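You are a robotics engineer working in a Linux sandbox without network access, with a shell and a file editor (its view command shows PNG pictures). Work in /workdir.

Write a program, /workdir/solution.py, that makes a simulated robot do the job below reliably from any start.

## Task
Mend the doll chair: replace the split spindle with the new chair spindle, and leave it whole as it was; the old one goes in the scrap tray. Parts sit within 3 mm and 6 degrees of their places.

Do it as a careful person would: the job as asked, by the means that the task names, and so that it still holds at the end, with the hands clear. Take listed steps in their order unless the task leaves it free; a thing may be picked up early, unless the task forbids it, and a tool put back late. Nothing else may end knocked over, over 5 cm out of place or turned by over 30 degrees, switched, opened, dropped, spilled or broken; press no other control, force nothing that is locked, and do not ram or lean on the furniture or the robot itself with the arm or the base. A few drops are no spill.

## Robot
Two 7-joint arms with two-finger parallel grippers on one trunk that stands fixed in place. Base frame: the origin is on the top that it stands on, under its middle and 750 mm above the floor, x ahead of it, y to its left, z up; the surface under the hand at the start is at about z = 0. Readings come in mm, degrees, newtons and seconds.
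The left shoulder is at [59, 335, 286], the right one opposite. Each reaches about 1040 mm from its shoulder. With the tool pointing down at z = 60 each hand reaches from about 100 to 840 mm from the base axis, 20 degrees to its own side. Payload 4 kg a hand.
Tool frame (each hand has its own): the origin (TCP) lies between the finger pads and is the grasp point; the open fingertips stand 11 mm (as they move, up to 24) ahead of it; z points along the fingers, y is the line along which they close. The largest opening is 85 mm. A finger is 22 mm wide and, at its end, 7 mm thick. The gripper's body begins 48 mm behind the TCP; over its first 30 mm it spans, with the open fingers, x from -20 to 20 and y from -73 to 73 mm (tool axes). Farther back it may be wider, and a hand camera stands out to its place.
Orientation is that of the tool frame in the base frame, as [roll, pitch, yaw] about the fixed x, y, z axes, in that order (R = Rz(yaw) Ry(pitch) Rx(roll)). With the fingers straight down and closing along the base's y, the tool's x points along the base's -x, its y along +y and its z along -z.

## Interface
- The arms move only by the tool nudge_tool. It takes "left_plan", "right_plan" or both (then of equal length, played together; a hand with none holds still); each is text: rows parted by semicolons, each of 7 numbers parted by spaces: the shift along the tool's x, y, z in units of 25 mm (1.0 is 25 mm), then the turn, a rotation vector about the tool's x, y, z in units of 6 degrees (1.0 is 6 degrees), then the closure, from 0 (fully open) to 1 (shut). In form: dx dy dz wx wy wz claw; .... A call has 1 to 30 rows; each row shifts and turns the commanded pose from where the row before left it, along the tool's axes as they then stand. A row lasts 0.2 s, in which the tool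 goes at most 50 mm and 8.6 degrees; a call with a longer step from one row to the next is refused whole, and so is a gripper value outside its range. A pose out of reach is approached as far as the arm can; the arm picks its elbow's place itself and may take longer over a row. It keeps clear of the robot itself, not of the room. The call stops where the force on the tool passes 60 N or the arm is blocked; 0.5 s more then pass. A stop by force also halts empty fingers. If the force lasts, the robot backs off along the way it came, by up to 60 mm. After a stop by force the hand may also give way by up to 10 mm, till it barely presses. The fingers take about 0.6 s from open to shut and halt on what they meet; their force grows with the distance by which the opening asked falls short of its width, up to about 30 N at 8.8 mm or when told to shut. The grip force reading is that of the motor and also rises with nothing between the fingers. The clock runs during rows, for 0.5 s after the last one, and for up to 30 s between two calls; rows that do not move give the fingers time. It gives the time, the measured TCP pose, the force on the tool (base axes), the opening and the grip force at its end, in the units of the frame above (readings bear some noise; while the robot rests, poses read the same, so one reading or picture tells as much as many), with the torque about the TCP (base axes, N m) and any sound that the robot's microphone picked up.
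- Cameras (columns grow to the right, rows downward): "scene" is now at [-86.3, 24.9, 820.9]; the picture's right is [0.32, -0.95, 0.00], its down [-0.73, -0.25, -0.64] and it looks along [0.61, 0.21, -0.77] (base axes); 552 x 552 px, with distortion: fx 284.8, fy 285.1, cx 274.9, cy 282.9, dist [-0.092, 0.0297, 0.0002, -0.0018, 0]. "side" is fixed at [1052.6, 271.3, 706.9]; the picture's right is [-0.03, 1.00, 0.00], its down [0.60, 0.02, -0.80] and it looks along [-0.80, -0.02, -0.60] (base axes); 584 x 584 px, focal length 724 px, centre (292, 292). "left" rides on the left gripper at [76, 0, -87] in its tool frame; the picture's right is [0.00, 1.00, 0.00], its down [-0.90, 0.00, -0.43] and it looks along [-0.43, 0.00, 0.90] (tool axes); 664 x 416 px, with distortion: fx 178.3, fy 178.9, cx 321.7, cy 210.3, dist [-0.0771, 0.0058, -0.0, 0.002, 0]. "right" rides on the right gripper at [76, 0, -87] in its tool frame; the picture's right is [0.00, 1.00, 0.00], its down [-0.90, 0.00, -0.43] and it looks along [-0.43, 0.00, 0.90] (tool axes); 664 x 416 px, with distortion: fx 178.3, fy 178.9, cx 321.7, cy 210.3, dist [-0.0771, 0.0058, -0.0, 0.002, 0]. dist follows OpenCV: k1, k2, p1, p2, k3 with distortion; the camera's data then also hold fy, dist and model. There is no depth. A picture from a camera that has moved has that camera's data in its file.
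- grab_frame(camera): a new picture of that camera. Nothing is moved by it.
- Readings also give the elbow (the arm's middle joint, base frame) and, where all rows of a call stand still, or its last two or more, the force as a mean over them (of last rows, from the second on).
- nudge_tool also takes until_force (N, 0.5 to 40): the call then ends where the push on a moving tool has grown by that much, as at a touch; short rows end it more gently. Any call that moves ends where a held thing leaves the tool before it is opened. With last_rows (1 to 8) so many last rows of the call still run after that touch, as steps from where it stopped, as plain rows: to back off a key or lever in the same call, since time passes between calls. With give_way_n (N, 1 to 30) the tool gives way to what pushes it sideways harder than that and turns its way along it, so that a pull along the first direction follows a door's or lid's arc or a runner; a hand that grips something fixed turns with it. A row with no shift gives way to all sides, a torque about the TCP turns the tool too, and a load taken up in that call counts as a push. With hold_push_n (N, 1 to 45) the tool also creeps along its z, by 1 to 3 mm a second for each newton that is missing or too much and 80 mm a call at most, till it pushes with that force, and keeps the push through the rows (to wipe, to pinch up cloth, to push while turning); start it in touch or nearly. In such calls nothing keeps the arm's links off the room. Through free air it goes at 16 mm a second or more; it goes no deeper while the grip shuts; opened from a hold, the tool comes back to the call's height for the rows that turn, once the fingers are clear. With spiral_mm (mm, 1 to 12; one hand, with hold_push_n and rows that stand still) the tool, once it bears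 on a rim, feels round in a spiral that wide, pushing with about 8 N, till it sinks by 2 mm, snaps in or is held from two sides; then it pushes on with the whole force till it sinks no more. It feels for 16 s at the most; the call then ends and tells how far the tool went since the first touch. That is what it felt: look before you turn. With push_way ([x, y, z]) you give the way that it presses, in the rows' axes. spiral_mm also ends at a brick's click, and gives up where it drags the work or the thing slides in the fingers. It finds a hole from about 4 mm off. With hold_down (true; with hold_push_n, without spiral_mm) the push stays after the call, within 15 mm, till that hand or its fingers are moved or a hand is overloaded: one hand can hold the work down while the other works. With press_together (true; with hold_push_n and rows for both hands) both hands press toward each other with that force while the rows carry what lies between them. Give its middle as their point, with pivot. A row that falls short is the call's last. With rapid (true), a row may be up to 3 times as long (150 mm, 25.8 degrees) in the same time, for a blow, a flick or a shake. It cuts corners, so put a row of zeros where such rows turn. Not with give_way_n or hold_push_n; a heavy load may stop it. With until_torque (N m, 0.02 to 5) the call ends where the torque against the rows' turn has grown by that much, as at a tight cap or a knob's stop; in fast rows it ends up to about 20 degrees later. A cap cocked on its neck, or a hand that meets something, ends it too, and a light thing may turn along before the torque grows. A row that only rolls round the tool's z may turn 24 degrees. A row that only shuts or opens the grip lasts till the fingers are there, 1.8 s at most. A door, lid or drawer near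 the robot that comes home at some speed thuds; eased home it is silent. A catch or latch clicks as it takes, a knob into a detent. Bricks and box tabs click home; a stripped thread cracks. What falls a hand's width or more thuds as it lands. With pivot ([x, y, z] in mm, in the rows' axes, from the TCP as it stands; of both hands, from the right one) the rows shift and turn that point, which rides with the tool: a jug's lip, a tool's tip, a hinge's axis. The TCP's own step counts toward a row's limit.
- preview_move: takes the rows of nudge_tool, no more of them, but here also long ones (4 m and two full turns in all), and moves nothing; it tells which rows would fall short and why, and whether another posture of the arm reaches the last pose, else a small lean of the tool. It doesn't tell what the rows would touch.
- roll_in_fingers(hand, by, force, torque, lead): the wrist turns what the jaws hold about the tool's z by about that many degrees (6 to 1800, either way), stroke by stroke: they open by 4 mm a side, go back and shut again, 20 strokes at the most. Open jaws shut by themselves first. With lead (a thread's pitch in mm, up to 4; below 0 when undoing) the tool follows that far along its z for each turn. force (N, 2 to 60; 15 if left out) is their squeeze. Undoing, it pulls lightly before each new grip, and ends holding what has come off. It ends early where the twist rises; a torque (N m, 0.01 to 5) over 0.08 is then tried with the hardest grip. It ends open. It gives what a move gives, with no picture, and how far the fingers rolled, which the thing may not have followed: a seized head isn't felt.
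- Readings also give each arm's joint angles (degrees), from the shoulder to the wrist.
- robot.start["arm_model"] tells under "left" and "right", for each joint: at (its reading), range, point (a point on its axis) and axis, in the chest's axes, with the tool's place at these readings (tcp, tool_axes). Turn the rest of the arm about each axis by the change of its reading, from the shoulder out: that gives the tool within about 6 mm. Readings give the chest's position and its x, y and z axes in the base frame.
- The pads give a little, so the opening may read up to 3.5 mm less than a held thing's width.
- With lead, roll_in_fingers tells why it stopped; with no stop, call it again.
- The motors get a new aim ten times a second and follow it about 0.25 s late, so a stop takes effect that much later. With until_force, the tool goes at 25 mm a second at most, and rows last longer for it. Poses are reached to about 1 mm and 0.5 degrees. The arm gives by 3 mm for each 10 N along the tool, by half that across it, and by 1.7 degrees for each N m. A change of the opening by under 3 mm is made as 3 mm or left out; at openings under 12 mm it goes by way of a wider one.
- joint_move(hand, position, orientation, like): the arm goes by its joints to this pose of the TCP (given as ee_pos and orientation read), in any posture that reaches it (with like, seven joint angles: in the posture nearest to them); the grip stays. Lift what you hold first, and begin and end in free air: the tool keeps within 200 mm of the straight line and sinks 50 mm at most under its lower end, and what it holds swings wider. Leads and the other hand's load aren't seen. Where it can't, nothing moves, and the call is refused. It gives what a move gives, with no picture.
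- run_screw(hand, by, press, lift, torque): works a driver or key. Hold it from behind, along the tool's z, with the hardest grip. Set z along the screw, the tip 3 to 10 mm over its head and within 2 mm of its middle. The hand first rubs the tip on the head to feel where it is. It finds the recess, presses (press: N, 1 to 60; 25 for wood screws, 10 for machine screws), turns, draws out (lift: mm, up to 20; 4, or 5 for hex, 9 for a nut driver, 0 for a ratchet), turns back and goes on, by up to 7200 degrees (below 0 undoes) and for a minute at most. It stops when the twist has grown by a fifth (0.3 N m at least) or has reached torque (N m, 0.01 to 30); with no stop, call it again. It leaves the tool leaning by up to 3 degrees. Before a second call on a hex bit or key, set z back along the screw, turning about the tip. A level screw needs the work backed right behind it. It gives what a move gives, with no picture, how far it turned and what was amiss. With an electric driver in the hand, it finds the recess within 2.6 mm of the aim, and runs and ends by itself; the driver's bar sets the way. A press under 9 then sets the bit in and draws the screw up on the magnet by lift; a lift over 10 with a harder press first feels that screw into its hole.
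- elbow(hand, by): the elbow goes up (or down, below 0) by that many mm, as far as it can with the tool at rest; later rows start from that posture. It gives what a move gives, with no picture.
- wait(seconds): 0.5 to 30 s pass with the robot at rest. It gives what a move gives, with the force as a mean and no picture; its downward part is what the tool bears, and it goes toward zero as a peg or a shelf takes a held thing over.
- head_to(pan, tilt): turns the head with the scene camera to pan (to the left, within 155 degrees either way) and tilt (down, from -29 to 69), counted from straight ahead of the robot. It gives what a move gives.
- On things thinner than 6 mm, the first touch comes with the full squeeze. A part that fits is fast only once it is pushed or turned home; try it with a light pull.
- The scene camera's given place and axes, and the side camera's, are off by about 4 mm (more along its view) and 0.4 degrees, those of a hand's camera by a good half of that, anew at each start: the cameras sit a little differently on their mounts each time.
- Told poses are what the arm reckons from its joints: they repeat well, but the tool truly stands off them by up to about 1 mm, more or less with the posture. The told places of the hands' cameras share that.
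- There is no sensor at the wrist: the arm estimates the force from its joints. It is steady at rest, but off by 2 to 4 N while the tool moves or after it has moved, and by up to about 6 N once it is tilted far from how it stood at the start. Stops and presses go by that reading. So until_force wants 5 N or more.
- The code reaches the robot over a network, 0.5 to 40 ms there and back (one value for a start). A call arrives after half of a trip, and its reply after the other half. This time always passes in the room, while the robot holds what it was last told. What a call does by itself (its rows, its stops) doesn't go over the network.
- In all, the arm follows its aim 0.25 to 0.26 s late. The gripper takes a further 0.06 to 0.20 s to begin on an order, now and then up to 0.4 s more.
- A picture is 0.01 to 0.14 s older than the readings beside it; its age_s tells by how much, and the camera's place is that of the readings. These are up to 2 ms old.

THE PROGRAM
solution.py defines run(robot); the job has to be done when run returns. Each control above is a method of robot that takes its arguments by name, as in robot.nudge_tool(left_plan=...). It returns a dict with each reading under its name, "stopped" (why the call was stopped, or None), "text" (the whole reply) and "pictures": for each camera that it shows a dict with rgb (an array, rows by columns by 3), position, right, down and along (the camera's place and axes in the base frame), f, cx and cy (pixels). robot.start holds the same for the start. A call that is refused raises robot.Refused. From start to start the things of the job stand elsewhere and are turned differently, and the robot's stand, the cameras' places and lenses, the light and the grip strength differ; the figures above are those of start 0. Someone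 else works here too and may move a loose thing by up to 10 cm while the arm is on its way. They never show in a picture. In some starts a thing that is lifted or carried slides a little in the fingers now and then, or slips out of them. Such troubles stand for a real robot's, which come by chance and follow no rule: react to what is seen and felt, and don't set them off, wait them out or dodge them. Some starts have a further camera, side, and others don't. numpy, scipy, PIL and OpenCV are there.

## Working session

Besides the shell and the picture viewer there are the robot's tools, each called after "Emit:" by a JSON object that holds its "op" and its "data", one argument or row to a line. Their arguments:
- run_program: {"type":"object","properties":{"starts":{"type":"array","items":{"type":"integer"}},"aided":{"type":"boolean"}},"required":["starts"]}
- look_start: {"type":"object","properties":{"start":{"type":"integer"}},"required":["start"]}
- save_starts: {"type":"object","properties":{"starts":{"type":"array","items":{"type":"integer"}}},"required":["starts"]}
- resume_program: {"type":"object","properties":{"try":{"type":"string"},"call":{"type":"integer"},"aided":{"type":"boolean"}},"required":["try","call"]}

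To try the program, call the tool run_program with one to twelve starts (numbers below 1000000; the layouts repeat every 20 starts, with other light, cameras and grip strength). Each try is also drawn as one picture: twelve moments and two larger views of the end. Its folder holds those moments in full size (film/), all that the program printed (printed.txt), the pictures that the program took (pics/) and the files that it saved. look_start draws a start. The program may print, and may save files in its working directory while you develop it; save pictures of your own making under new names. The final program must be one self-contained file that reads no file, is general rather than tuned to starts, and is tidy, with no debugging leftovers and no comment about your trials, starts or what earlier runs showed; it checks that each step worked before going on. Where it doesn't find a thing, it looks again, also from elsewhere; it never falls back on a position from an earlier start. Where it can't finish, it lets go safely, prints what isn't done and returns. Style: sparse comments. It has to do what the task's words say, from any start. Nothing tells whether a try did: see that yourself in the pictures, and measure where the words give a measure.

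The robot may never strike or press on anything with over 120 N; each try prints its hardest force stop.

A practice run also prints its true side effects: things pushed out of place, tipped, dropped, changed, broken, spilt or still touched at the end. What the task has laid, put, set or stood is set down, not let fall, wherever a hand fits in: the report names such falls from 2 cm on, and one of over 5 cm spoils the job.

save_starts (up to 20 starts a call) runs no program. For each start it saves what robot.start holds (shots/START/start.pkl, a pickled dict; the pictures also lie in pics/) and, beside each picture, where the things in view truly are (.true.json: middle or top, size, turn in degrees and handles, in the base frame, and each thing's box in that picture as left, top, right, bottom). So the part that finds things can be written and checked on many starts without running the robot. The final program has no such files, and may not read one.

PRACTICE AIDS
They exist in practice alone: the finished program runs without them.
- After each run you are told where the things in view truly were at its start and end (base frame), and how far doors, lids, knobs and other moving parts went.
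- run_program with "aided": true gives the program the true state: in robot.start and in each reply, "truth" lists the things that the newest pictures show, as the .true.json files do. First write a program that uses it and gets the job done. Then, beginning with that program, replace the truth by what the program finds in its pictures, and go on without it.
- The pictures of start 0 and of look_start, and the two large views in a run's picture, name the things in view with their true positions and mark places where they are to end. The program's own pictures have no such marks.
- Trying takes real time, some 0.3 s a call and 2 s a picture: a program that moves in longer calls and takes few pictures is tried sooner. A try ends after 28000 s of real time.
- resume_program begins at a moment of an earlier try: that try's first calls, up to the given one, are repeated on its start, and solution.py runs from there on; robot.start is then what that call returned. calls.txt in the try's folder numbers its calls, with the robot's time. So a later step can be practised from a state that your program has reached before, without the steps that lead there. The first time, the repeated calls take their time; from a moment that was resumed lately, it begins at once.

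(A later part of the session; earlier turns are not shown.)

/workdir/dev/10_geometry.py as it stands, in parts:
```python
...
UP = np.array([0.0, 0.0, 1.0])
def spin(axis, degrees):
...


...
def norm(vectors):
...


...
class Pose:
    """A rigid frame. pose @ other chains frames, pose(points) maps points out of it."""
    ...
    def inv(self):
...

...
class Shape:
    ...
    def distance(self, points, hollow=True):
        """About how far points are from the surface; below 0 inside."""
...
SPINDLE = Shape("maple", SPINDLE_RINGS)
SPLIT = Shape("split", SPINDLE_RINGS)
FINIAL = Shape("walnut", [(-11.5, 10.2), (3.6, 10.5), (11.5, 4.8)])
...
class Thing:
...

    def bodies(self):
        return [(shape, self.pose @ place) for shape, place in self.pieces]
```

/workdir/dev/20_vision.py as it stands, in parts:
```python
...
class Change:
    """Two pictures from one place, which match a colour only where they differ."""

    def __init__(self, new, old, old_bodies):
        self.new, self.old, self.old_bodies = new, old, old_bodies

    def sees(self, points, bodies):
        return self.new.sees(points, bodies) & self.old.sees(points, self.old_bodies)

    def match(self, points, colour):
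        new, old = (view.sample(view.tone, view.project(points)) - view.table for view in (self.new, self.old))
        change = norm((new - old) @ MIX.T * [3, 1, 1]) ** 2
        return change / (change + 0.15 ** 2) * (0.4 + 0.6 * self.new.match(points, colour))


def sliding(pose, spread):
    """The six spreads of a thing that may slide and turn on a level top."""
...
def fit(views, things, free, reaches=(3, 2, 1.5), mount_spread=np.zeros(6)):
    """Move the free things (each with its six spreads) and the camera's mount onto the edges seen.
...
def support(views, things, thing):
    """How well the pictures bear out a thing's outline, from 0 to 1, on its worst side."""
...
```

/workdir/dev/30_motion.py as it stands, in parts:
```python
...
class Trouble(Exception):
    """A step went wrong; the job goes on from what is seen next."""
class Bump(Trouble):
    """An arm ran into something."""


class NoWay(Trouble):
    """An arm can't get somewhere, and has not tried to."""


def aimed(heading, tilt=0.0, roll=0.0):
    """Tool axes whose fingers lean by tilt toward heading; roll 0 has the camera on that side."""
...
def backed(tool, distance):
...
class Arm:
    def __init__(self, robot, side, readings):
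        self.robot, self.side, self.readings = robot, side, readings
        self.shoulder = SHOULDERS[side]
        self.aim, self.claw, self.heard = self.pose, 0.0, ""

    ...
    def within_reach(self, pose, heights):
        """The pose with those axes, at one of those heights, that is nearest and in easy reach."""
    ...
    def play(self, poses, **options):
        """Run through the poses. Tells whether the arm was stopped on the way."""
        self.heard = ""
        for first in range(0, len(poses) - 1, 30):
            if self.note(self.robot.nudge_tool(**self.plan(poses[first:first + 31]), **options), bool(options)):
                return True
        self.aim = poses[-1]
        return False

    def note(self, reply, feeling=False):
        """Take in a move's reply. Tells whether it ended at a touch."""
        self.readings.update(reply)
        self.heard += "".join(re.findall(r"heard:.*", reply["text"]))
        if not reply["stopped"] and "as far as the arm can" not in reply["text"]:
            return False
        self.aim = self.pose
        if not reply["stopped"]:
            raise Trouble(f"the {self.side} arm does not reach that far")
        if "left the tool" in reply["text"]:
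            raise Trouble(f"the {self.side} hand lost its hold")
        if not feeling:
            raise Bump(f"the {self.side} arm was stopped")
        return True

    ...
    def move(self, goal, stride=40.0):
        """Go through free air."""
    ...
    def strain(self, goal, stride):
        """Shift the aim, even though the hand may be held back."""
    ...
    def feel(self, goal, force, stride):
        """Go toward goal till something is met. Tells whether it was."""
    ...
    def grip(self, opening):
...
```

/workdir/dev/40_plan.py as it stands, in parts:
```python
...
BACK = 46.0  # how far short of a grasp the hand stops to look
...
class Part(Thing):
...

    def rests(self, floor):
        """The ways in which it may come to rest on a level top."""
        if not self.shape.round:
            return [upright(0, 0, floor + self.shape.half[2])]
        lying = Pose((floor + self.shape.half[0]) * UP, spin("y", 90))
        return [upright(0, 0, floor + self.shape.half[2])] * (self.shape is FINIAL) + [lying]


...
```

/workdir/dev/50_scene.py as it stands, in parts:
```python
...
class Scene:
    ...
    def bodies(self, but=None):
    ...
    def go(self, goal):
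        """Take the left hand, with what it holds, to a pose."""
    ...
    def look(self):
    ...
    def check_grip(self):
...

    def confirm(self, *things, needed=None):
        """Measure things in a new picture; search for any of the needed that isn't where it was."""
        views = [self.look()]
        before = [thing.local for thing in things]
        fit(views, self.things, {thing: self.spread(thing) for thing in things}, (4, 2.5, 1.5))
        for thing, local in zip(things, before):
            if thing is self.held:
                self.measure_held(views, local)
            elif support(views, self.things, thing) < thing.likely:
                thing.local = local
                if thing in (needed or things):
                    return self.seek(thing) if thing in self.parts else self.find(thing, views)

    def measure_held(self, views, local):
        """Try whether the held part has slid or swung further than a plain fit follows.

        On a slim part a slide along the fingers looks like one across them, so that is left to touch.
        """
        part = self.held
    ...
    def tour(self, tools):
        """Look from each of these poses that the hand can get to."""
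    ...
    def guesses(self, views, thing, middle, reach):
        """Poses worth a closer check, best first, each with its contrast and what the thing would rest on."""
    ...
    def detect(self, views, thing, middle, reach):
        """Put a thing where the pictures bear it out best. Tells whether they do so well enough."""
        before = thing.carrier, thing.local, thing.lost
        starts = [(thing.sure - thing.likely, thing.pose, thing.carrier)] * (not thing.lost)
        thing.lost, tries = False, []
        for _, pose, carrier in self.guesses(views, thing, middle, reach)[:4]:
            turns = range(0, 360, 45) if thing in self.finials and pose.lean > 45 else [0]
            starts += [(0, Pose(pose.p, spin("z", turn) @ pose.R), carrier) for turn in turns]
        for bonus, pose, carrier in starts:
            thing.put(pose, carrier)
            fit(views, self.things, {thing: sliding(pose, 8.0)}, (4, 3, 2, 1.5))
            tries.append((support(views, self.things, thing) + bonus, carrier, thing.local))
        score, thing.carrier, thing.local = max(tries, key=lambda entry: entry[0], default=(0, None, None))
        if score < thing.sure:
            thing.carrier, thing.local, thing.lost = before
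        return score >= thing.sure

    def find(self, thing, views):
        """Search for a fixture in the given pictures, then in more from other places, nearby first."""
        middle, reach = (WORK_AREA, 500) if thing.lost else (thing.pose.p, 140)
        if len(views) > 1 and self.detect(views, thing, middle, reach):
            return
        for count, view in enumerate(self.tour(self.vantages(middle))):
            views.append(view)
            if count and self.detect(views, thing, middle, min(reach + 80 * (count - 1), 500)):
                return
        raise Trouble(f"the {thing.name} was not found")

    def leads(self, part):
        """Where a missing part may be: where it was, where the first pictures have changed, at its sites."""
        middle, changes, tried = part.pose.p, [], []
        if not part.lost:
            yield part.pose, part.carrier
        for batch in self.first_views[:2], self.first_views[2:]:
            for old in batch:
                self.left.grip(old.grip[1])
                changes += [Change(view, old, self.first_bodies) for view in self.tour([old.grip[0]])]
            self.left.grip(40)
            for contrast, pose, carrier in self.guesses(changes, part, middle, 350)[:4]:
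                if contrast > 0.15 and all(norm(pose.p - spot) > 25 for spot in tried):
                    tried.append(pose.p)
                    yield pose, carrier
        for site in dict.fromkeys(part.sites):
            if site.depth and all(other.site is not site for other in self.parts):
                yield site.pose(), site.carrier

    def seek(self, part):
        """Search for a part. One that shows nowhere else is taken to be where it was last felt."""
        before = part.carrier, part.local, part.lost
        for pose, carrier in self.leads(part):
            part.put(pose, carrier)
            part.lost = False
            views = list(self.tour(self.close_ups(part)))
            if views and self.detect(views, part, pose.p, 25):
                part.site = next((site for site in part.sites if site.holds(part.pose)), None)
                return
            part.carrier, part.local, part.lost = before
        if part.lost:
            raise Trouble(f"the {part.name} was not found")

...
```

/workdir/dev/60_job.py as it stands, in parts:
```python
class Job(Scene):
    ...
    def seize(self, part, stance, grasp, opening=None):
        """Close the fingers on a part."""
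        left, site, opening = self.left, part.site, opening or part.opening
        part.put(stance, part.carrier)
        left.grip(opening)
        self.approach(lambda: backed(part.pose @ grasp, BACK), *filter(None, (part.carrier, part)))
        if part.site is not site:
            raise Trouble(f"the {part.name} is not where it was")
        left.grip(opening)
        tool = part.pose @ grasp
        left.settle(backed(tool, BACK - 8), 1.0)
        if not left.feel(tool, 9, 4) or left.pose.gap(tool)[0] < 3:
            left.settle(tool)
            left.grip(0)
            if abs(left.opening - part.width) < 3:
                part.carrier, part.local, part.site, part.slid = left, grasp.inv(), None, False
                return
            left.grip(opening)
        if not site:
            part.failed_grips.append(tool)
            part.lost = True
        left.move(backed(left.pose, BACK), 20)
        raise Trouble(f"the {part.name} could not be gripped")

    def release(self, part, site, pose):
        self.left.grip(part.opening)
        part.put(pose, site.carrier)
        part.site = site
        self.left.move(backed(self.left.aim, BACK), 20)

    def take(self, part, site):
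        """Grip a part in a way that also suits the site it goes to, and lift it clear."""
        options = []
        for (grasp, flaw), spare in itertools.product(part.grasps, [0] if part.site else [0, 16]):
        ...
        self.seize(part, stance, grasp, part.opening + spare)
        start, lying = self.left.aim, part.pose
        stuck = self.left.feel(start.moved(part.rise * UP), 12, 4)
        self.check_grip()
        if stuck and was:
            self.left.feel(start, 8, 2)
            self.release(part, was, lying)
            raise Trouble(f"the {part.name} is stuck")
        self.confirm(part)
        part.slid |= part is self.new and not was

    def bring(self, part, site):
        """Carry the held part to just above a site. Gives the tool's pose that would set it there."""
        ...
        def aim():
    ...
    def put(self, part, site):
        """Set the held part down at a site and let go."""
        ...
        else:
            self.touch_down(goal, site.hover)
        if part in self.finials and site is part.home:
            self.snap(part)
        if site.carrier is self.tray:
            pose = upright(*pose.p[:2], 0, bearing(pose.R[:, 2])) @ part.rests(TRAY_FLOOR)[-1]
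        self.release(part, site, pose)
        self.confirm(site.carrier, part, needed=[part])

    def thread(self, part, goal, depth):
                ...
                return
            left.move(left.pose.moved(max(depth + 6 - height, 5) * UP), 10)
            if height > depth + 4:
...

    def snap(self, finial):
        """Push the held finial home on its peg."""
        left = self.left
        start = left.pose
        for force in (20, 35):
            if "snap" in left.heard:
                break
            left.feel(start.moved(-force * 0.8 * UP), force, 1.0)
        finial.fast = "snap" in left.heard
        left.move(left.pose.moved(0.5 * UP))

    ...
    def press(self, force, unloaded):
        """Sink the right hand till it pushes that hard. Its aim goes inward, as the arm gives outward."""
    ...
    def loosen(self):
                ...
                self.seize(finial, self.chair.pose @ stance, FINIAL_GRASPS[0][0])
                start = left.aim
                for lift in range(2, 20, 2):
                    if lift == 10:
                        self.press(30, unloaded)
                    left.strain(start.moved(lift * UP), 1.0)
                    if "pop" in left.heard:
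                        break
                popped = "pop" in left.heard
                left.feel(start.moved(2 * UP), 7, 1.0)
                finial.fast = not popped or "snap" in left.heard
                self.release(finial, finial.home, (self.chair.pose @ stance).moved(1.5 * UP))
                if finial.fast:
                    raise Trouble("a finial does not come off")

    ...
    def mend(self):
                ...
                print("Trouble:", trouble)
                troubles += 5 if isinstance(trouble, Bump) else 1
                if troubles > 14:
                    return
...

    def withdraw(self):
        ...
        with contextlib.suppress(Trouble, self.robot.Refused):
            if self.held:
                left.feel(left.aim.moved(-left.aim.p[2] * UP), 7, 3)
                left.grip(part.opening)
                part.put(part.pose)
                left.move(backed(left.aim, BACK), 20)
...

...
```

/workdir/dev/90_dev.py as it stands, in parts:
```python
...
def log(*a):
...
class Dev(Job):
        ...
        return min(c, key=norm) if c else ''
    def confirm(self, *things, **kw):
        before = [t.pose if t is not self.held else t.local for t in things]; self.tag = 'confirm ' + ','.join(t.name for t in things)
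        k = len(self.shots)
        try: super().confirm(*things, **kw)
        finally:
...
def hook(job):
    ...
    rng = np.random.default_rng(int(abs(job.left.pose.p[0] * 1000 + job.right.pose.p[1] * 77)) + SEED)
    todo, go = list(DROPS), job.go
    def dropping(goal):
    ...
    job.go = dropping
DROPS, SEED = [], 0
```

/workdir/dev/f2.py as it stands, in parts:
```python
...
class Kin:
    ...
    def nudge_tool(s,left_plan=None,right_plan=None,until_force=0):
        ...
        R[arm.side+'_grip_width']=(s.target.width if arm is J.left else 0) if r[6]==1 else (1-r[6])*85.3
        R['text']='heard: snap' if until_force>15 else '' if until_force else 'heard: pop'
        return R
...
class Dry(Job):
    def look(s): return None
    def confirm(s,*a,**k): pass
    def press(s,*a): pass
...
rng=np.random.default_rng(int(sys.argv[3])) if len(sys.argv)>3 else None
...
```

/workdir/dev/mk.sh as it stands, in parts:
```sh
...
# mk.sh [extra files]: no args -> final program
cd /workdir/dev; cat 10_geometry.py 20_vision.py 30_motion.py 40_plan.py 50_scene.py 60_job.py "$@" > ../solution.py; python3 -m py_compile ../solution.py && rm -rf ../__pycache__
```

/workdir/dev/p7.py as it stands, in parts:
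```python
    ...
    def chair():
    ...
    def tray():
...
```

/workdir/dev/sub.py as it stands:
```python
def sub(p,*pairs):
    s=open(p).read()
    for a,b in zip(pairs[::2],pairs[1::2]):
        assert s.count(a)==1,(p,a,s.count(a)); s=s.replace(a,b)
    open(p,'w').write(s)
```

```bash
cd /workdir/dev; export OMP_NUM_THREADS=1; python3 - <<'EOF'
from sub import sub
sub('30_motion.py','''        self.heard = ""
        for first in''','''        for first in''',
'''        self.aim, self.claw, self.heard = self.pose, 0.0, ""''','''        self.aim, self.claw, self.heard = self.pose, 0.0, []''',
'''        self.heard += "".join(re.findall(r"heard:.*", reply["text"]))''','''        self.heard += re.findall(r"\\b(?:pop|snap)\\b", "".join(re.findall(r"heard:.*", reply["text"])))''')
sub('40_plan.py','''    def rests(self, floor):''','''    def variants(self, pose):
        """A pose, and those near it that a fit would not reach from it."""
        turns = [spin("z", turn) for turn in range(0, 360, 45)]
        if self.shape is FINIAL and pose.lean > 45:
            return [Pose(pose.p, turn @ pose.R) for turn in turns]
        if self.shape.rings is SPINDLE.rings and pose.lean < 45:
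            return [pose] + [pose @ Pose(-58 * UP, turn @ spin("y", 8)) @ Pose(58 * UP) for turn in turns]
        return [pose]

    def rests(self, floor):'''.replace("self.shape.rings is SPINDLE.rings","self.shape in (SPINDLE, SPLIT)"))
sub('50_scene.py','''    def confirm(self, *things, needed=None):
        """Measure things in a new picture; search for any of the needed that isn't where it was."""
        views = [self.look()]
''','''    def measure(self, *things):
        """Measure things in a new picture. Gives those that don't show where they were."""
        views, missing = [self.look()], []
''',
'''                thing.local = local
                if thing in (needed or things):
                    return self.seek(thing) if thing in self.parts else self.find(thing, views)
''','''                thing.local = local
                missing.append(thing)
        return missing

    def confirm(self, *things):
        """Measure things, and search for the first that isn't where it was."""
        for thing in self.measure(*things)[:1]:
            self.seek(thing) if thing in self.parts else self.find(thing, [])
''',
'''        starts = [(thing.sure - thing.likely, thing.pose, thing.carrier)] * (not thing.lost)
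        thing.lost, tries = False, []
        for _, pose, carrier in self.guesses(views, thing, middle, reach)[:4]:
            turns = range(0, 360, 45) if thing in self.finials and pose.lean > 45 else [0]
            starts += [(0, Pose(pose.p, spin("z", turn) @ pose.R), carrier) for turn in turns]
        for bonus, pose, carrier in starts:
            thing.put(pose, carrier)
            fit(views, self.things, {thing: sliding(pose, 8.0)}, (4, 3, 2, 1.5))
            tries.append((support(views, self.things, thing) + bonus, carrier, thing.local))
''','''        starts = [(thing.sure - thing.likely, thing.pose, thing.carrier)] * (not thing.lost)
        thing.lost, tries = False, []
        starts += [(0, pose, carrier) for _, pose, carrier in self.guesses(views, thing, middle, reach)[:4]]
        for bonus, start, carrier in starts:
            for pose in thing.variants(start):
                thing.put(pose, carrier)
                tilt = np.array([0, 0, 0, 2, 2, 0]) * (thing in (self.split, self.new))
                fit(views, self.things, {thing: sliding(pose, 8.0) + tilt}, (4, 3, 2, 1.5))
                tries.append((support(views, self.things, thing) + bonus, carrier, thing.local))
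''',
'''        """Where a missing part may be: where it was, where the first pictures have changed, at its sites."""
        middle, changes, tried = part.pose.p, [], []
        if not part.lost:
            yield part.pose, part.carrier
''','''        """Where a missing part may be: where it was, in a site near there, where the first pictures have changed."""
        middle, changes, tried = part.pose.p, [], []
        if not part.lost:
            yield part.pose, part.carrier
        for site in dict.fromkeys(part.sites):
            vacant = all(other.site is not site for other in self.parts)
            if site.depth and vacant and norm((site.pose().p - middle)[:2]) < 100:
                yield site.pose(), site.carrier
''',
'''            for contrast, pose, carrier in self.guesses(changes, part, middle, 350)[:4]:
                if contrast > 0.15 and all(norm(pose.p - spot) > 25 for spot in tried):
                    tried.append(pose.p)
                    yield pose, carrier
        for site in dict.fromkeys(part.sites):
            if site.depth and all(other.site is not site for other in self.parts):
                yield site.pose(), site.carrier
''','''            for contrast, pose, carrier in self.guesses(changes, part, middle, 350):
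                if contrast > 0.15 and len(tried) < 2 * len(changes) and all(norm(pose.p - spot) > 25 for spot in tried):
                    tried.append(pose.p)
                    yield pose, carrier
''',
'''                changes += [Change(view, old, self.first_bodies) for view in self.tour([old.grip[0]])]
''','''                changes += [Change(view, old, self.first_bodies, moved) for view in self.tour([old.grip[0]])]
''',
'''        for batch in self.first_views[:2]''','''        moved = [other for other in self.parts if other is not part and other.site is not other.origin]
        moved = [body for other in moved for body in other.bodies()]
        for batch in self.first_views[:2]''')
sub('20_vision.py','''    """Two pictures from one place, which match a colour only where they differ."""

    def __init__(self, new, old, old_bodies):
        self.new, self.old, self.old_bodies = new, old, old_bodies
''','''    """Two pictures from one place, which match a colour only where they differ for no known reason."""

    def __init__(self, new, old, old_bodies, moved):
        self.new, self.old, self.old_bodies, self.moved = new, old, old_bodies, moved
''',
'''        return change / (change''','''        for shape, pose in self.moved:
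            change *= np.clip(shape.distance(pose.inv()(points)) / 20, 0, 1) ** 2  # its shadow
        return change / (change''')
sub('10_geometry.py','''    def bodies(self):
        return [(shape, self.pose @ place) for shape, place in self.pieces]
''','''    def bodies(self):
        return [(shape, self.pose @ place) for shape, place in self.pieces]

    def variants(self, pose):
        return [pose]
''')
sub('60_job.py','''        part.put(stance, part.carrier)
        left.grip(opening)
''','''        part.put(stance, part.carrier)
        left.heard.clear()
        left.grip(opening)
''',
'''        self.left.move(backed(self.left.aim, BACK), 20)

    def take''','''        self.left.move(backed(self.left.aim, BACK), 20)
        if self.left.heard:
            part.fast = self.left.heard[-1] == "snap"

    def take''',
'''        start, lying = self.left.aim, part.pose
        stuck = self.left.feel(start.moved(part.rise * UP), 12, 4)
        self.check_grip()
        if stuck and was:
            self.left.feel(start, 8, 2)
            self.release(part, was, lying)
            raise Trouble(f"the {part.name} is stuck")
        self.confirm(part)
''','''        start, lying = self.left.aim, part.pose
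        stuck = "snap" in self.left.heard or self.left.feel(start.moved(part.rise * UP), 12, 4)
        if not (was and was.depth):
            self.measure(part)
        elif stuck or self.measure(was.carrier, part):
            self.check_grip()
            self.left.feel(start, 8, 2)
            self.release(part, was, lying)
            part.fast = part in self.finials
            raise Trouble(f"the {part.name} does not come free")
''',
'''        self.confirm(site.carrier, part, needed=[part])
''','''        if part in self.measure(site.carrier, part):
            self.seek(part)
''',
'''        finial.fast = "snap" in left.heard
        left.move(left.pose''','''        left.move(left.pose''',
'''    def snap(self, finial):''','''    def snap(self):''',
'''        if part in self.finials and site is part.home:
            self.snap(part)''','''        if part in self.finials and site is part.home:
            self.snap()''',
'''            self.snap(part)
            self.release(part, site, stance)''','''            self.snap()
            self.release(part, site, stance)''',
'''                start = left.aim
                for lift in range(2, 20, 2):
                    if lift == 10:
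                        self.press(30, unloaded)
                    left.strain(start.moved(lift * UP), 1.0)
                    if "pop" in left.heard:
                        break
                popped = "pop" in left.heard
                left.feel(start.moved(2 * UP), 7, 1.0)
                finial.fast = not popped or "snap" in left.heard
                self.release(finial, finial.home, (self.chair.pose @ stance).moved(1.5 * UP))
''','''                start, slack = left.aim, left.force
                for lift in range(2, 20, 2):
                    if lift == 10:
                        self.press(30, unloaded)
                    left.strain(start.moved(lift * UP), 1.0)
                    if "pop" in left.heard or (left.pose.p[2] - start.p[2] > 7 and (slack - left.force)[2] < 5):
                        finial.fast = False
                        break
                self.check_grip()
                left.feel(start.moved((0 if finial.fast else 4.5) * UP), 7, 1.0)
                self.release(finial, finial.home, (self.chair.pose @ stance).moved(1.5 * UP))
''',
'''            if self.held:
                left.feel(left.aim.moved(-left.aim.p[2] * UP), 7, 3)
''','''            if self.held:
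                self.go(left.within_reach(Pose(self.tray.pose.p, left.aim.R), [300]))
                left.feel(left.aim.moved(-left.aim.p[2] * UP), 7, 3)
''',
'''                troubles += 5 if isinstance(trouble, Bump) else 1
''','''                troubles += getattr(trouble, "weight", 1)
''')
sub('30_motion.py','''    """An arm ran into something."""
''','''    """An arm ran into something."""
    weight = 5


class NotFound(Trouble):
    """A whole search was in vain."""
    weight = 4
''')
sub('50_scene.py','''        raise Trouble(f"the {thing.name} was not found")''','''        raise NotFound(f"the {thing.name} was not found")''','''            raise Trouble(f"the {part.name} was not found")''','''            raise NotFound(f"the {part.name} was not found")''')
sub('90_dev.py','''    def confirm(self, *things, **kw):''','''    def measure(self, *things, **kw):''','''try: super().confirm(*things, **kw)''','''try: return super().measure(*things, **kw)''',
'''    def snap(self, finial):
        z = self.left.pose.p[2]; log('  seat', finial.name, round(finial.pose.p[2] - 242.5, 1)); super().snap(finial)
    def release(self, part, site, pose):
        if part is self.held: log('  release', part.name, round(part.pose.p[2] - site.pose().p[2], 1))
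        super().release(part, site, pose)
''','')
s=open('90_dev.py').read(); a=s.index('    todo, go = list'); b=s.index('DROPS, SEED = []')
s=s[:a]+'''    todo, play, seize, origin = list(DROPS), job.left.play, job.seize, []
    def seizing(*a):
        seize(*a); origin[:] = job.left.pose.p[:2]
    def cut(poses, **k):
        part = job.held
        far = [i for i, p in enumerate(poses) if part and norm(p.p[:2] - origin) > 20 and i]
        if far and part.name in todo and not k and len(poses) > 4:
            todo.remove(part.name)
            play(poses[:rng.choice(far) + 1]); job.left.grip(part.width + 14); job.left.grip(0)
            log('DROP', part.name, job.robot.n, part.pose.p); job.check_grip()
        return play(poses, **k)
    job.left.play, job.seize = cut, seizing
'''+s[b:]
open('90_dev.py','w').write(s)
sub('f2.py','''    def confirm(s,*a,**k): pass''','''    def measure(s,*a,**k): return []''')
EOF
./mk.sh 90_dev.py 95_x.py; python3 f2.py 3 20; sed -n '/def take/,/def bring/p' 60_job.py
```

```text
Trouble: a finial does not snap on
Trouble: a finial does not snap on
Trouble: a finial does not snap on
Trouble: a finial does not snap on
Trouble: a finial does not snap on
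Trouble: a finial does not snap on
Trouble: a finial does not snap on
Trouble: a finial does not snap on
Trouble: a finial does not snap on
Trouble: a finial does not snap on
Trouble: a finial does not snap on
Trouble: a finial does not snap on
Trouble: a finial does not snap on
Trouble: a finial does not snap on
Trouble: a finial does not snap on
Not done: a finial is not snapped on.
Not done: the finial is not in its place.
3 rows 1351 slack 1.9 tolls [11. 12. 13.]  [535. 384.   0.] 4
    def take(self, part, site):
        """Grip a part in a way that also suits the site it goes to, and lift it clear."""
        options = []
        for (grasp, flaw), spare in itertools.product(part.grasps, [0] if part.site else [0, 16]):
            here, stance = self.best_stance(part, part.stances(), grasp, part.rise, part.opening + spare)
            there, _ = self.best_stance(part, map(site.pose, site.stances), grasp, site.depth + site.hover)
            options.append((here + there + 3 * min(here, there, 0) - flaw + spare, min(here, there), stance, grasp, spare))
        _, merit, stance, grasp, spare = max(options, key=lambda entry: entry[0])
        if merit < -40:
            raise Trouble(f"the {part.name} lies where it can't be taken")
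        was = part.site
        self.seize(part, stance, grasp, part.opening + spare)
        start, lying = self.left.aim, part.pose
        stuck = "snap" in self.left.heard or self.left.feel(start.moved(part.rise * UP), 12, 4)
        if not (was and was.depth):
            self.measure(part)
        elif stuck or self.measure(was.carrier, part):
            self.check_grip()
            self.left.feel(start, 8, 2)
            self.release(part, was, lying)
            part.fast = part in self.finials
            raise Trouble(f"the {part.name} does not come free")
        part.slid |= part is self.new and not was

    def bring(self, part, site):
```

```bash
cd /workdir/dev; export OMP_NUM_THREADS=1; python3 - <<'EOF'
from sub import sub
sub('f2.py',"""else '' if until_force else 'heard: pop'""","""else 'heard: pop' if sys._getframe(3).f_code.co_name=='loosen' and not until_force else ''""")
EOF
python3 f2.py 3 20
```

```text
3 rows 919 slack 1.9 tolls [11. 12. 13.]  [535. 384.   0.] 4
```

Emit:
{"op": "run_program", "data": {
  "starts": [43,48,51,52],
  "aided": true
}}

```text
start 43: the program ran to its end; ended at 470 s after 267 calls; force stops 0; side effects: chair split was dropped, not set down; picture: runs/026_start43/film.png
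truly, at the start (base frame, mm): doll chair middle [538.0, 334.0, 122.0], turned 4.0 degrees; chair spindle middle [505.0, 382.0, 154.0], turned 4.0 degrees; chair spindle middle [385.0, 520.0, 71.0], turned 60.0 degrees; chair spindle middle [564.0, 385.0, 154.0], turned 4.0 degrees; crest rail middle [535.0, 384.0, 218.0], turned 4.0 degrees; walnut finial middle [475.0, 380.0, 243.0], turned 4.0 degrees; walnut finial middle [594.0, 387.0, 243.0], turned 4.0 degrees; split spindle middle [535.0, 384.0, 154.0], turned 4.0 degrees; chair scrap top [452.0, 119.0, 5.0], turned -106.0 degrees; oil bottle middle [407.0, -25.0, 45.0], turned 45.0 degrees; wax brush middle [353.0, -80.0, 20.0], turned 45.0 degrees
truly, at the end (base frame, mm): doll chair middle [537.0, 334.0, 122.0], turned 4.0 degrees; chair spindle middle [504.0, 381.0, 154.0], turned 4.0 degrees; chair spindle middle [421.0, 467.0, 17.0], turned 37.0 degrees; chair spindle middle [564.0, 385.0, 154.0], turned 4.0 degrees; crest rail middle [541.0, 281.0, 116.0], turned 4.0 degrees; walnut finial middle [494.0, 309.0, 115.0], turned -86.0 degrees; walnut finial middle [585.0, 315.0, 115.0], turned 4.0 degrees; split spindle middle [441.0, 128.0, 12.0], turned -107.0 degrees; chair scrap top [452.0, 119.0, 5.0], turned -106.0 degrees; spindle holder middle [384.0, 521.0, 10.0], turned 59.0 degrees; oil bottle middle [407.0, -25.0, 45.0], turned 45.0 degrees; wax brush middle [353.0, -80.0, 20.0], turned 45.0 degrees; beeswax tin middle [293.0, -140.0, 15.0], turned 45.0 degrees
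Trouble: the split spindle slipped out of the fingers
Trouble: the new spindle slipped out of the fingers
Trouble: the new spindle was not found
Trouble: the new spindle lies where it can't be taken
Trouble: the new spindle lies where it can't be taken
Trouble: the new spindle lies where it can't be taken
Trouble: the new spindle lies where it can't be taken
Trouble: the new spindle lies where it can't be taken
Trouble: the new spindle lies where it can't be taken
Trouble: the new spindle lies where it can't be taken
Trouble: the new spindle lies where it can't be taken
Trouble: the new spindle lies where it can't be taken
Not done: the finial is not in its place.
Not done: the finial is not in its place.
Not done: the crest rail is not in its place.
Not done: the new spindle is not in its place.

start 48: the program ran to its end; ended at 523 s after 343 calls; force stops 0; side effects: chair split was dropped, not set down; picture: runs/026_start48/film.png
truly, at the start (base frame, mm): doll chair middle [501.0, 381.0, 122.0], turned 58.0 degrees; chair spindle middle [443.0, 382.0, 154.0], turned 58.0 degrees; chair spindle middle [623.0, 484.0, 71.0], turned 18.0 degrees; chair spindle middle [474.0, 433.0, 154.0], turned 58.0 degrees; crest rail middle [459.0, 408.0, 218.0], turned 58.0 degrees; walnut finial middle [427.0, 357.0, 243.0], turned 58.0 degrees; walnut finial middle [490.0, 459.0, 243.0], turned 58.0 degrees; split spindle middle [459.0, 408.0, 154.0], turned 58.0 degrees; chair scrap top [572.0, 130.0, 5.0], turned 89.0 degrees; oil bottle middle [478.0, -25.0, 45.0], turned 45.0 degrees; wax brush middle [424.0, -80.0, 20.0], turned 45.0 degrees; oak gift tray middle [284.0, 53.0, 15.0], turned 45.0 degrees; beeswax tin middle [363.0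, -140.0, 15.0], turned 45.0 degrees
truly, at the end (base frame, mm): doll chair middle [487.0, 390.0, 122.0], turned 55.0 degrees; chair spindle middle [446.0, 418.0, 154.0], turned -60.0 degrees; chair spindle middle [524.0, 614.0, 7.0], turned -67.0 degrees; chair spindle middle [463.0, 443.0, 154.0], turned 54.0 degrees; crest rail middle [446.0, 419.0, 218.0], turned 55.0 degrees; walnut finial middle [412.0, 369.0, 243.0], turned -32.0 degrees; walnut finial middle [480.0, 468.0, 243.0], turned 51.0 degrees; split spindle middle [569.0, 131.0, 12.0], turned -92.0 degrees; chair scrap top [572.0, 130.0, 5.0], turned 89.0 degrees; spindle holder middle [623.0, 484.0, 10.0], turned 18.0 degrees; beeswax tin middle [363.0, -140.0, 15.0], turned 45.0 degrees; wax brush middle [424.0, -80.0, 20.0], turned 45.0 degrees; oil bottle middle [478.0, -25.0, 45.0], turned 45.0 degrees
Trouble: the split spindle slipped out of the fingers
Trouble: the new spindle slipped out of the fingers
Trouble: the new spindle or what bears it has moved

start 51: the program ran to its end; ended at 556 s after 304 calls; force stops 0; side effects: chair split was dropped, not set down; picture: runs/026_start51/film.png
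truly, at the start (base frame, mm): doll chair middle [601.0, 236.0, 122.0], turned -7.0 degrees; chair spindle middle [578.0, 290.0, 154.0], turned -7.0 degrees; chair spindle middle [664.0, 427.0, 71.0], turned 37.0 degrees; chair spindle middle [637.0, 282.0, 154.0], turned -7.0 degrees; crest rail middle [607.0, 286.0, 218.0], turned -7.0 degrees; walnut finial middle [548.0, 294.0, 243.0], turned -7.0 degrees; walnut finial middle [667.0, 278.0, 243.0], turned -7.0 degrees; split spindle middle [607.0, 286.0, 154.0], turned -7.0 degrees; chair scrap top [355.0, 398.0, 5.0], turned 47.0 degrees; oil bottle middle [478.0, -25.0, 45.0], turned 45.0 degrees; oak gift tray middle [284.0, 53.0, 15.0], turned 45.0 degrees
truly, at the end (base frame, mm): doll chair middle [601.0, 237.0, 122.0], turned -7.0 degrees; chair spindle middle [578.0, 290.0, 154.0], turned -7.0 degrees; chair spindle middle [664.0, 427.0, 71.0], turned 37.0 degrees; chair spindle middle [637.0, 283.0, 154.0], turned -7.0 degrees; crest rail middle [596.0, 185.0, 116.0], turned -7.0 degrees; walnut finial middle [554.0, 221.0, 115.0], turned -97.0 degrees; walnut finial middle [645.0, 210.0, 115.0], turned -2.0 degrees; split spindle middle [263.0, 380.0, 7.0], turned 41.0 degrees; chair scrap top [355.0, 398.0, 5.0], turned 47.0 degrees; spindle holder middle [664.0, 427.0, 10.0], turned 37.0 degrees; beeswax tin middle [363.0, -140.0, 15.0], turned 45.0 degrees; wax brush middle [424.0, -80.0, 20.0], turned 45.0 degrees; oil bottle middle [478.0, -25.0, 45.0], turned 45.0 degrees
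Trouble: the split spindle slipped out of the fingers
Trouble: the split spindle was not found
Trouble: the split spindle was not found
Trouble: the split spindle was not found
Trouble: the split spindle was not found
Not done: the finial is not in its place.
Not done: the finial is not in its place.
Not done: the crest rail is not in its place.
Not done: the split spindle is not in its place.
Not done: the new spindle is not in its place.

start 52: the program ran to its end; ended at 882 s after 504 calls; force stops 0; side effects: chair split was dropped, not set down; picture: runs/026_start52/film.png
truly, at the start (base frame, mm): doll chair middle [280.0, 545.0, 122.0], turned 65.0 degrees; chair spindle middle [222.0, 539.0, 154.0], turned 65.0 degrees; chair spindle middle [25.0, 547.0, 71.0], turned 72.0 degrees; chair spindle middle [248.0, 593.0, 154.0], turned 65.0 degrees; crest rail middle [235.0, 566.0, 218.0], turned 65.0 degrees; walnut finial middle [209.0, 512.0, 243.0], turned 65.0 degrees; walnut finial middle [260.0, 620.0, 243.0], turned 65.0 degrees; split spindle middle [235.0, 566.0, 154.0], turned 65.0 degrees; chair scrap top [335.0, 338.0, 5.0], turned 84.0 degrees; oil bottle middle [406.0, 170.0, 45.0], turned 90.0 degrees; wax brush middle [406.0, 93.0, 20.0], turned 90.0 degrees; beeswax tin middle [406.0, 8.0, 15.0], turned 90.0 degrees; oak gift tray middle [213.0, 88.0, 15.0], turned 90.0 degrees
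truly, at the end (base frame, mm): doll chair middle [277.0, 541.0, 122.0], turned 65.0 degrees; chair spindle middle [219.0, 534.0, 154.0], turned 65.0 degrees; chair spindle middle [232.0, 561.0, 154.0], turned 157.0 degrees; chair spindle middle [244.0, 589.0, 154.0], turned 65.0 degrees; crest rail middle [232.0, 561.0, 218.0], turned 65.0 degrees; walnut finial middle [207.0, 507.0, 243.0], turned -25.0 degrees; walnut finial middle [257.0, 616.0, 243.0], turned 65.0 degrees; split spindle middle [335.0, 337.0, 12.0], turned 84.0 degrees; chair scrap top [335.0, 338.0, 5.0], turned 84.0 degrees
Trouble: the split spindle slipped out of the fingers
Trouble: the split spindle was not found
Trouble: the split spindle was not found
Trouble: the split spindle was not found
Trouble: the new spindle slipped out of the fingers
```

```bash
cd /workdir/dev; for s in 43 48 51 52; do echo == $s; sed -n '/DROP/,$p' /workdir/runs/026_start$s/log.txt | grep -v "can't be\|^step" | cut -c1-200 | head -$((s==52?40:24)); done
```

```text
== 43
DROP split spindle 155 [425.3 130.4 134.7]
!! Trouble: the split spindle slipped out of the fingers
  seek split spindle shot 22
  leads 2 0.23[441. 126.  12.] 0.20[456. 123.  12.] 0.18[585. 245.   7.] true [([441.0, 128.0, 12.0], 90)]
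  ? detect split spindle 2 True 0.31 [440.6 127.6  12. ] 90 e [0.4 0.4 0. ] 1s
    26 spind s0.34 d0.3/0.6 e[0.5 0.2 0. ] new s s0.25 d0.3/0.6 e[ 0.5  0.1 -0. ]
    27 spind s0.37 d0.3/0.1 e[0.6 0.5 0. ] new s* s0.30 d0.5/0.1 e[-0.2  0.1 -0.5]
      # 184 299.5 nudge heard: thud
DROP new spindle 185 [480.3 431.8 266.6]
!! Trouble: the new spindle slipped out of the fingers
  seek new spindle shot 28
  ? detect new spindle 2 False False [533.8 382.8 154. ] 0 e [-29.8  -1.8   0. ] 2s
  leads 2 0.44[448. 447.   7.] 0.17[456. 141.  12.] 0.16[471. 138.  12.] true [([421.0, 467.0, 17.0], 78)]
  ? detect new spindle 2 False False [447.8 446.8   7. ] 90 e [-26.8  20.2  10. ] 1s
  ? detect new spindle 2 False False [456.  140.8  12. ] 90 e [ 48.  240.2 142. ] 1s
  leads 5 0.48[445. 447.   7.] 0.20[530. 313. 110.] 0.19[454. 141.  12.] 0.17[469. 138.  12.] true [([421.0, 467.0, 17.0], 78)]
  ? detect new spindle 2 False False [529.7 312.9 110. ] 90 e [-25.7  68.1  44. ] 1s
!! Trouble: the new spindle was not found
  seek new spindle shot 41
  ? detect new spindle 2 False False [533.8 382.8 154. ] 0 e [-29.8  -1.8   0. ] 2s
  leads 2 0.18[454. 141.  12.] 0.16[469. 138.  12.] true [([421.0, 467.0, 17.0], 78)]
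  ? detect new spindle 2 False False [453.5 140.8  12. ] 90 e [ 50.5 240.2 142. ] 1s
  leads 5 0.49[445. 447.   7.] 0.20[530. 313. 110.] 0.18[454. 141.  12.] 0.16[469. 136.  12.] true [([421.0, 467.0, 17.0], 78)]
  ? detect new spindle 2 True 0.15 [439.6 450.9   7. ] 90 e [-18.6  16.1  10. ] 1s
== 48
DROP split spindle 158 [572.1 129.3 236.6]
!! Trouble: the split spindle slipped out of the fingers
  seek split spindle shot 22
  leads 2 0.21[567. 129.  12.] 0.21[582. 129.  12.] 0.13[514. 336. 110.] true [([569.0, 131.0, 12.0], 90)]
  ? detect split spindle 2 True 0.31 [569.2 130.6  12. ] 90 e [-0.2  0.4  0. ] 1s
    26 spind s0.42 d0.9/0.1 e[-0.7  1.2  0. ] new s s0.37 d0.9/0.2 e[-0.7  1.2 -0. ]
    27 spind s0.42 d0.2/0.1 e[-0.9  1.1  0. ] new s* s0.37 d0.8/0.4 e[-0.8  0.9  0.1]
      # 188 303.6 nudge heard: thud
DROP new spindle 189 [534.4 442.  280. ]
!! Trouble: the new spindle slipped out of the fingers
  seek new spindle shot 28
  ? detect new spindle 2 False False [623.9 482.9  71. ] 0 e [-99.9 131.1 -64. ] 1s
  ? detect new spindle 2 True 0.13 [450.2 404.6 153.4] 8 e [ -7.2 -23.6   0.6] 2s
    32 chair s0.45 d0.5/0.0 e[0.1 0.3 0. ] new s s0.02 d0.5/0.0 e[ -6.8 -23.7   0.6]
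  seek new spindle shot 33
  ? detect new spindle 2 True 0.2 [446.9 395.3 151. ] 15 e [ -3.9 -14.3   3. ] 2s
!! Trouble: the new spindle or what bears it has moved
    35 chair s0.42 d0.3/0.1 e[-0.1  0.   0. ] new s s0.14 d2.2/0.1 e[ -2.5 -12.7   3.6]
    36 new s* s0.19 d0.4/0.6 e[-8.6 -5.9  3.5]
    37 chair s0.05 d0.0/0.0 e[-13.1   8.    0. ] new s* s0.14 d5.9/6.0 e[-2.4  2.   5.3]
  ? detect chair 2 True 0.48 [447.1 416.4   0. ] 0 e [-0.6  0.6  0. ] 3s
    40 chair s0.43 d0.7/0.3 e[-0.2  0.9  0. ]
      # 242 386.4 nudge stopped in row 20 (left hand): touch
    41 chair s0.47 d0.7/0.2 e[-0.7  1.4  0. ] new s* s0.41 d1.6/7.6 e[ 0.1  1.8 -1.4]
== 51
DROP split spindle 153 [256.6 413.8 295.2]
!! Trouble: the split spindle slipped out of the fingers
  seek split spindle shot 22
  leads 2 0.30[272. 379.   7.] 0.28[282. 366.   7.] 0.27[259. 389.   7.] true [([263.0, 380.0, 7.0], 90)]
  ? detect split spindle 2 False False [271.6 378.8   7. ] 90 e [-8.6  1.2  0. ] 1s
  leads 5 0.37[277. 376.   7.] 0.33[267. 389.   7.] 0.32[284. 361.   7.] 0.29[257. 401.   7.] true [([263.0, 380.0, 7.0], 90)]
  ? detect split spindle 2 False False [256.6 401.3   7. ] 90 e [  6.4 -21.3   0. ] 1s
  ? detect split spindle 2 False False [294.1 348.8   7. ] 90 e [-31.1  31.2   0. ] 1s
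!! Trouble: the split spindle was not found
  seek split spindle shot 33
  leads 2 0.30[274. 376.   7.] 0.28[264. 389.   7.] 0.28[284. 364.   7.] 0.25[254. 401.   7.] true [([263.0, 380.0, 7.0], 90)]
  ? detect split spindle 2 False False [274.1 376.3   7. ] 90 e [-11.1   3.7   0. ] 1s
  ? detect split spindle 2 False False [254.1 401.3   7. ] 90 e [  8.9 -21.3   0. ] 1s
  leads 5 0.37[277. 376.   7.] 0.33[267. 389.   7.] 0.32[287. 364.   7.] 0.29[257. 401.   7.] true [([263.0, 380.0, 7.0], 90)]
  ? detect split spindle 2 False False [294.1 348.8   7. ] 90 e [-31.1  31.2   0. ] 1s
!! Trouble: the split spindle was not found
  seek split spindle shot 44
  leads 2 0.32[264. 386.   7.] 0.29[254. 399.   7.] 0.29[277. 376.   7.] 0.27[287. 364.   7.] true [([263.0, 380.0, 7.0], 90)]
  ? detect split spindle 2 False False [264.1 386.3   7. ] 90 e [-1.1 -6.3  0. ] 1s
  ? detect split spindle 2 False False [286.6 363.8   7. ] 90 e [-23.6  16.2   0. ] 1s
  ? detect split spindle 2 False False [241.6 408.8   7. ] 90 e [ 21.4 -28.8   0. ] 1s
  leads 5 0.36[274. 379.   7.] 0.33[264. 391.   7.] 0.33[284. 366.   7.] 0.29[252. 401.   7.] true [([263.0, 380.0, 7.0], 90)]
!! Trouble: the split spindle was not found
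  seek split spindle shot 55
== 52
DROP split spindle 157 [333.9 336.8 120.2]
!! Trouble: the split spindle slipped out of the fingers
  seek split spindle shot 22
  leads 2 0.33[159. 572.   7.] 0.31[166. 589.   7.] 0.30[151. 557.   7.] 0.28[176. 607.   7.] true [([335.0, 337.0, 12.0], 90)]
  ? detect split spindle 2 False False [158.9 571.8   7. ] 90 e [ 176.1 -234.8    5. ] 1s
  ? detect split spindle 2 False False [176.4 606.8   7. ] 90 e [ 158.6 -269.8    5. ] 1s
  ? detect split spindle 2 False False [143.9 541.8   7. ] 90 e [ 191.1 -204.8    5. ] 1s
  ? detect split spindle 2 False False [346.2 336.4  12. ] 90 e [-11.2   0.6   0. ] 1s
  leads 5 0.27[334. 336.  12.] 0.26[319. 339.  12.] 0.26[349. 336.  12.] 0.25[295. 495. 110.] true [([335.0, 337.0, 12.0], 90)]
  ? detect split spindle 2 False False [318.7 338.9  12. ] 90 e [16.3 -1.9  0. ] 1s
  ? detect split spindle 2 False False [295.1 495.3 110. ] 90 e [  39.9 -158.3  -98. ] 1s
!! Trouble: the split spindle was not found
  seek split spindle shot 39
  leads 2 0.34[159. 572.   7.] 0.32[166. 589.   7.] 0.31[151. 557.   7.] 0.29[176. 607.   7.] true [([335.0, 337.0, 12.0], 90)]
  ? detect split spindle 2 False False [158.9 571.8   7. ] 90 e [ 176.1 -234.8    5. ] 1s
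  ? detect split spindle 2 False False [176.4 606.8   7. ] 90 e [ 158.6 -269.8    5. ] 1s
  ? detect split spindle 2 False False [143.9 539.3   7. ] 90 e [ 191.1 -202.3    5. ] 1s
  ? detect split spindle 2 False False [326.2 336.4  12. ] 90 e [8.8 0.6 0. ] 1s
  leads 5 0.28[331. 336.  12.] 0.27[346. 334.  12.] true [([335.0, 337.0, 12.0], 90)]
!! Trouble: the split spindle was not found
  seek split spindle shot 52
  leads 2 0.34[156. 567.   7.] 0.32[164. 582.   7.] 0.30[149. 552.   7.] 0.29[171. 597.   7.] true [([335.0, 337.0, 12.0], 90)]
  ? detect split spindle 2 False False [156.4 566.8   7. ] 90 e [ 178.6 -229.8    5. ] 1s
  ? detect split spindle 2 False False [171.4 596.8   7. ] 90 e [ 163.6 -259.8    5. ] 1s
  ? detect split spindle 2 False False [141.4 534.3   7. ] 90 e [ 193.6 -197.3    5. ] 1s
  ? detect split spindle 2 False False [346.2 333.9  12. ] 90 e [-11.2   3.1   0. ] 1s
  leads 5 0.27[331. 336.  12.] 0.26[346. 334.  12.] true [([335.0, 337.0, 12.0], 90)]
!! Trouble: the split spindle was not found
  seek split spindle shot 65
  leads 2 0.33[159. 572.   7.] 0.31[166. 589.   7.] 0.31[151. 557.   7.] 0.29[176. 607.   7.] true [([335.0, 337.0, 12.0], 90)]
  ? detect split spindle 2 False False [158.9 571.8   7. ] 90 e [ 176.1 -234.8    5. ] 1s
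  ? detect split spindle 2 False False [176.4 606.8   7. ] 90 e [ 158.6 -269.8    5. ] 1s
  ? detect split spindle 2 False False [143.9 539.3   7. ] 90 e [ 191.1 -202.3    5. ] 1s
  ? detect split spindle 2 True 0.21 [335.1 336.3  11.9] 90 e [-0.1  0.7  0.1] 1s
    75 spind s0.48 d1.2/0.0 e[-0.8  0.5  0. ] new s s0.36 d1.3/0.1 e[-0.7  0.3 -0. ]
    76 spind s0.51 d1.2/0.4 e[-1.   0.7  0. ] new s* s0.32 d0.3/0.4 e[-0.7  0.6 -0.7]
      # 354 655.2 nudge heard: thud
DROP new spindle 355 [ 55.5 548.  186.8]
!! Trouble: the new spindle slipped out of the fingers
  seek new spindle shot 77
```

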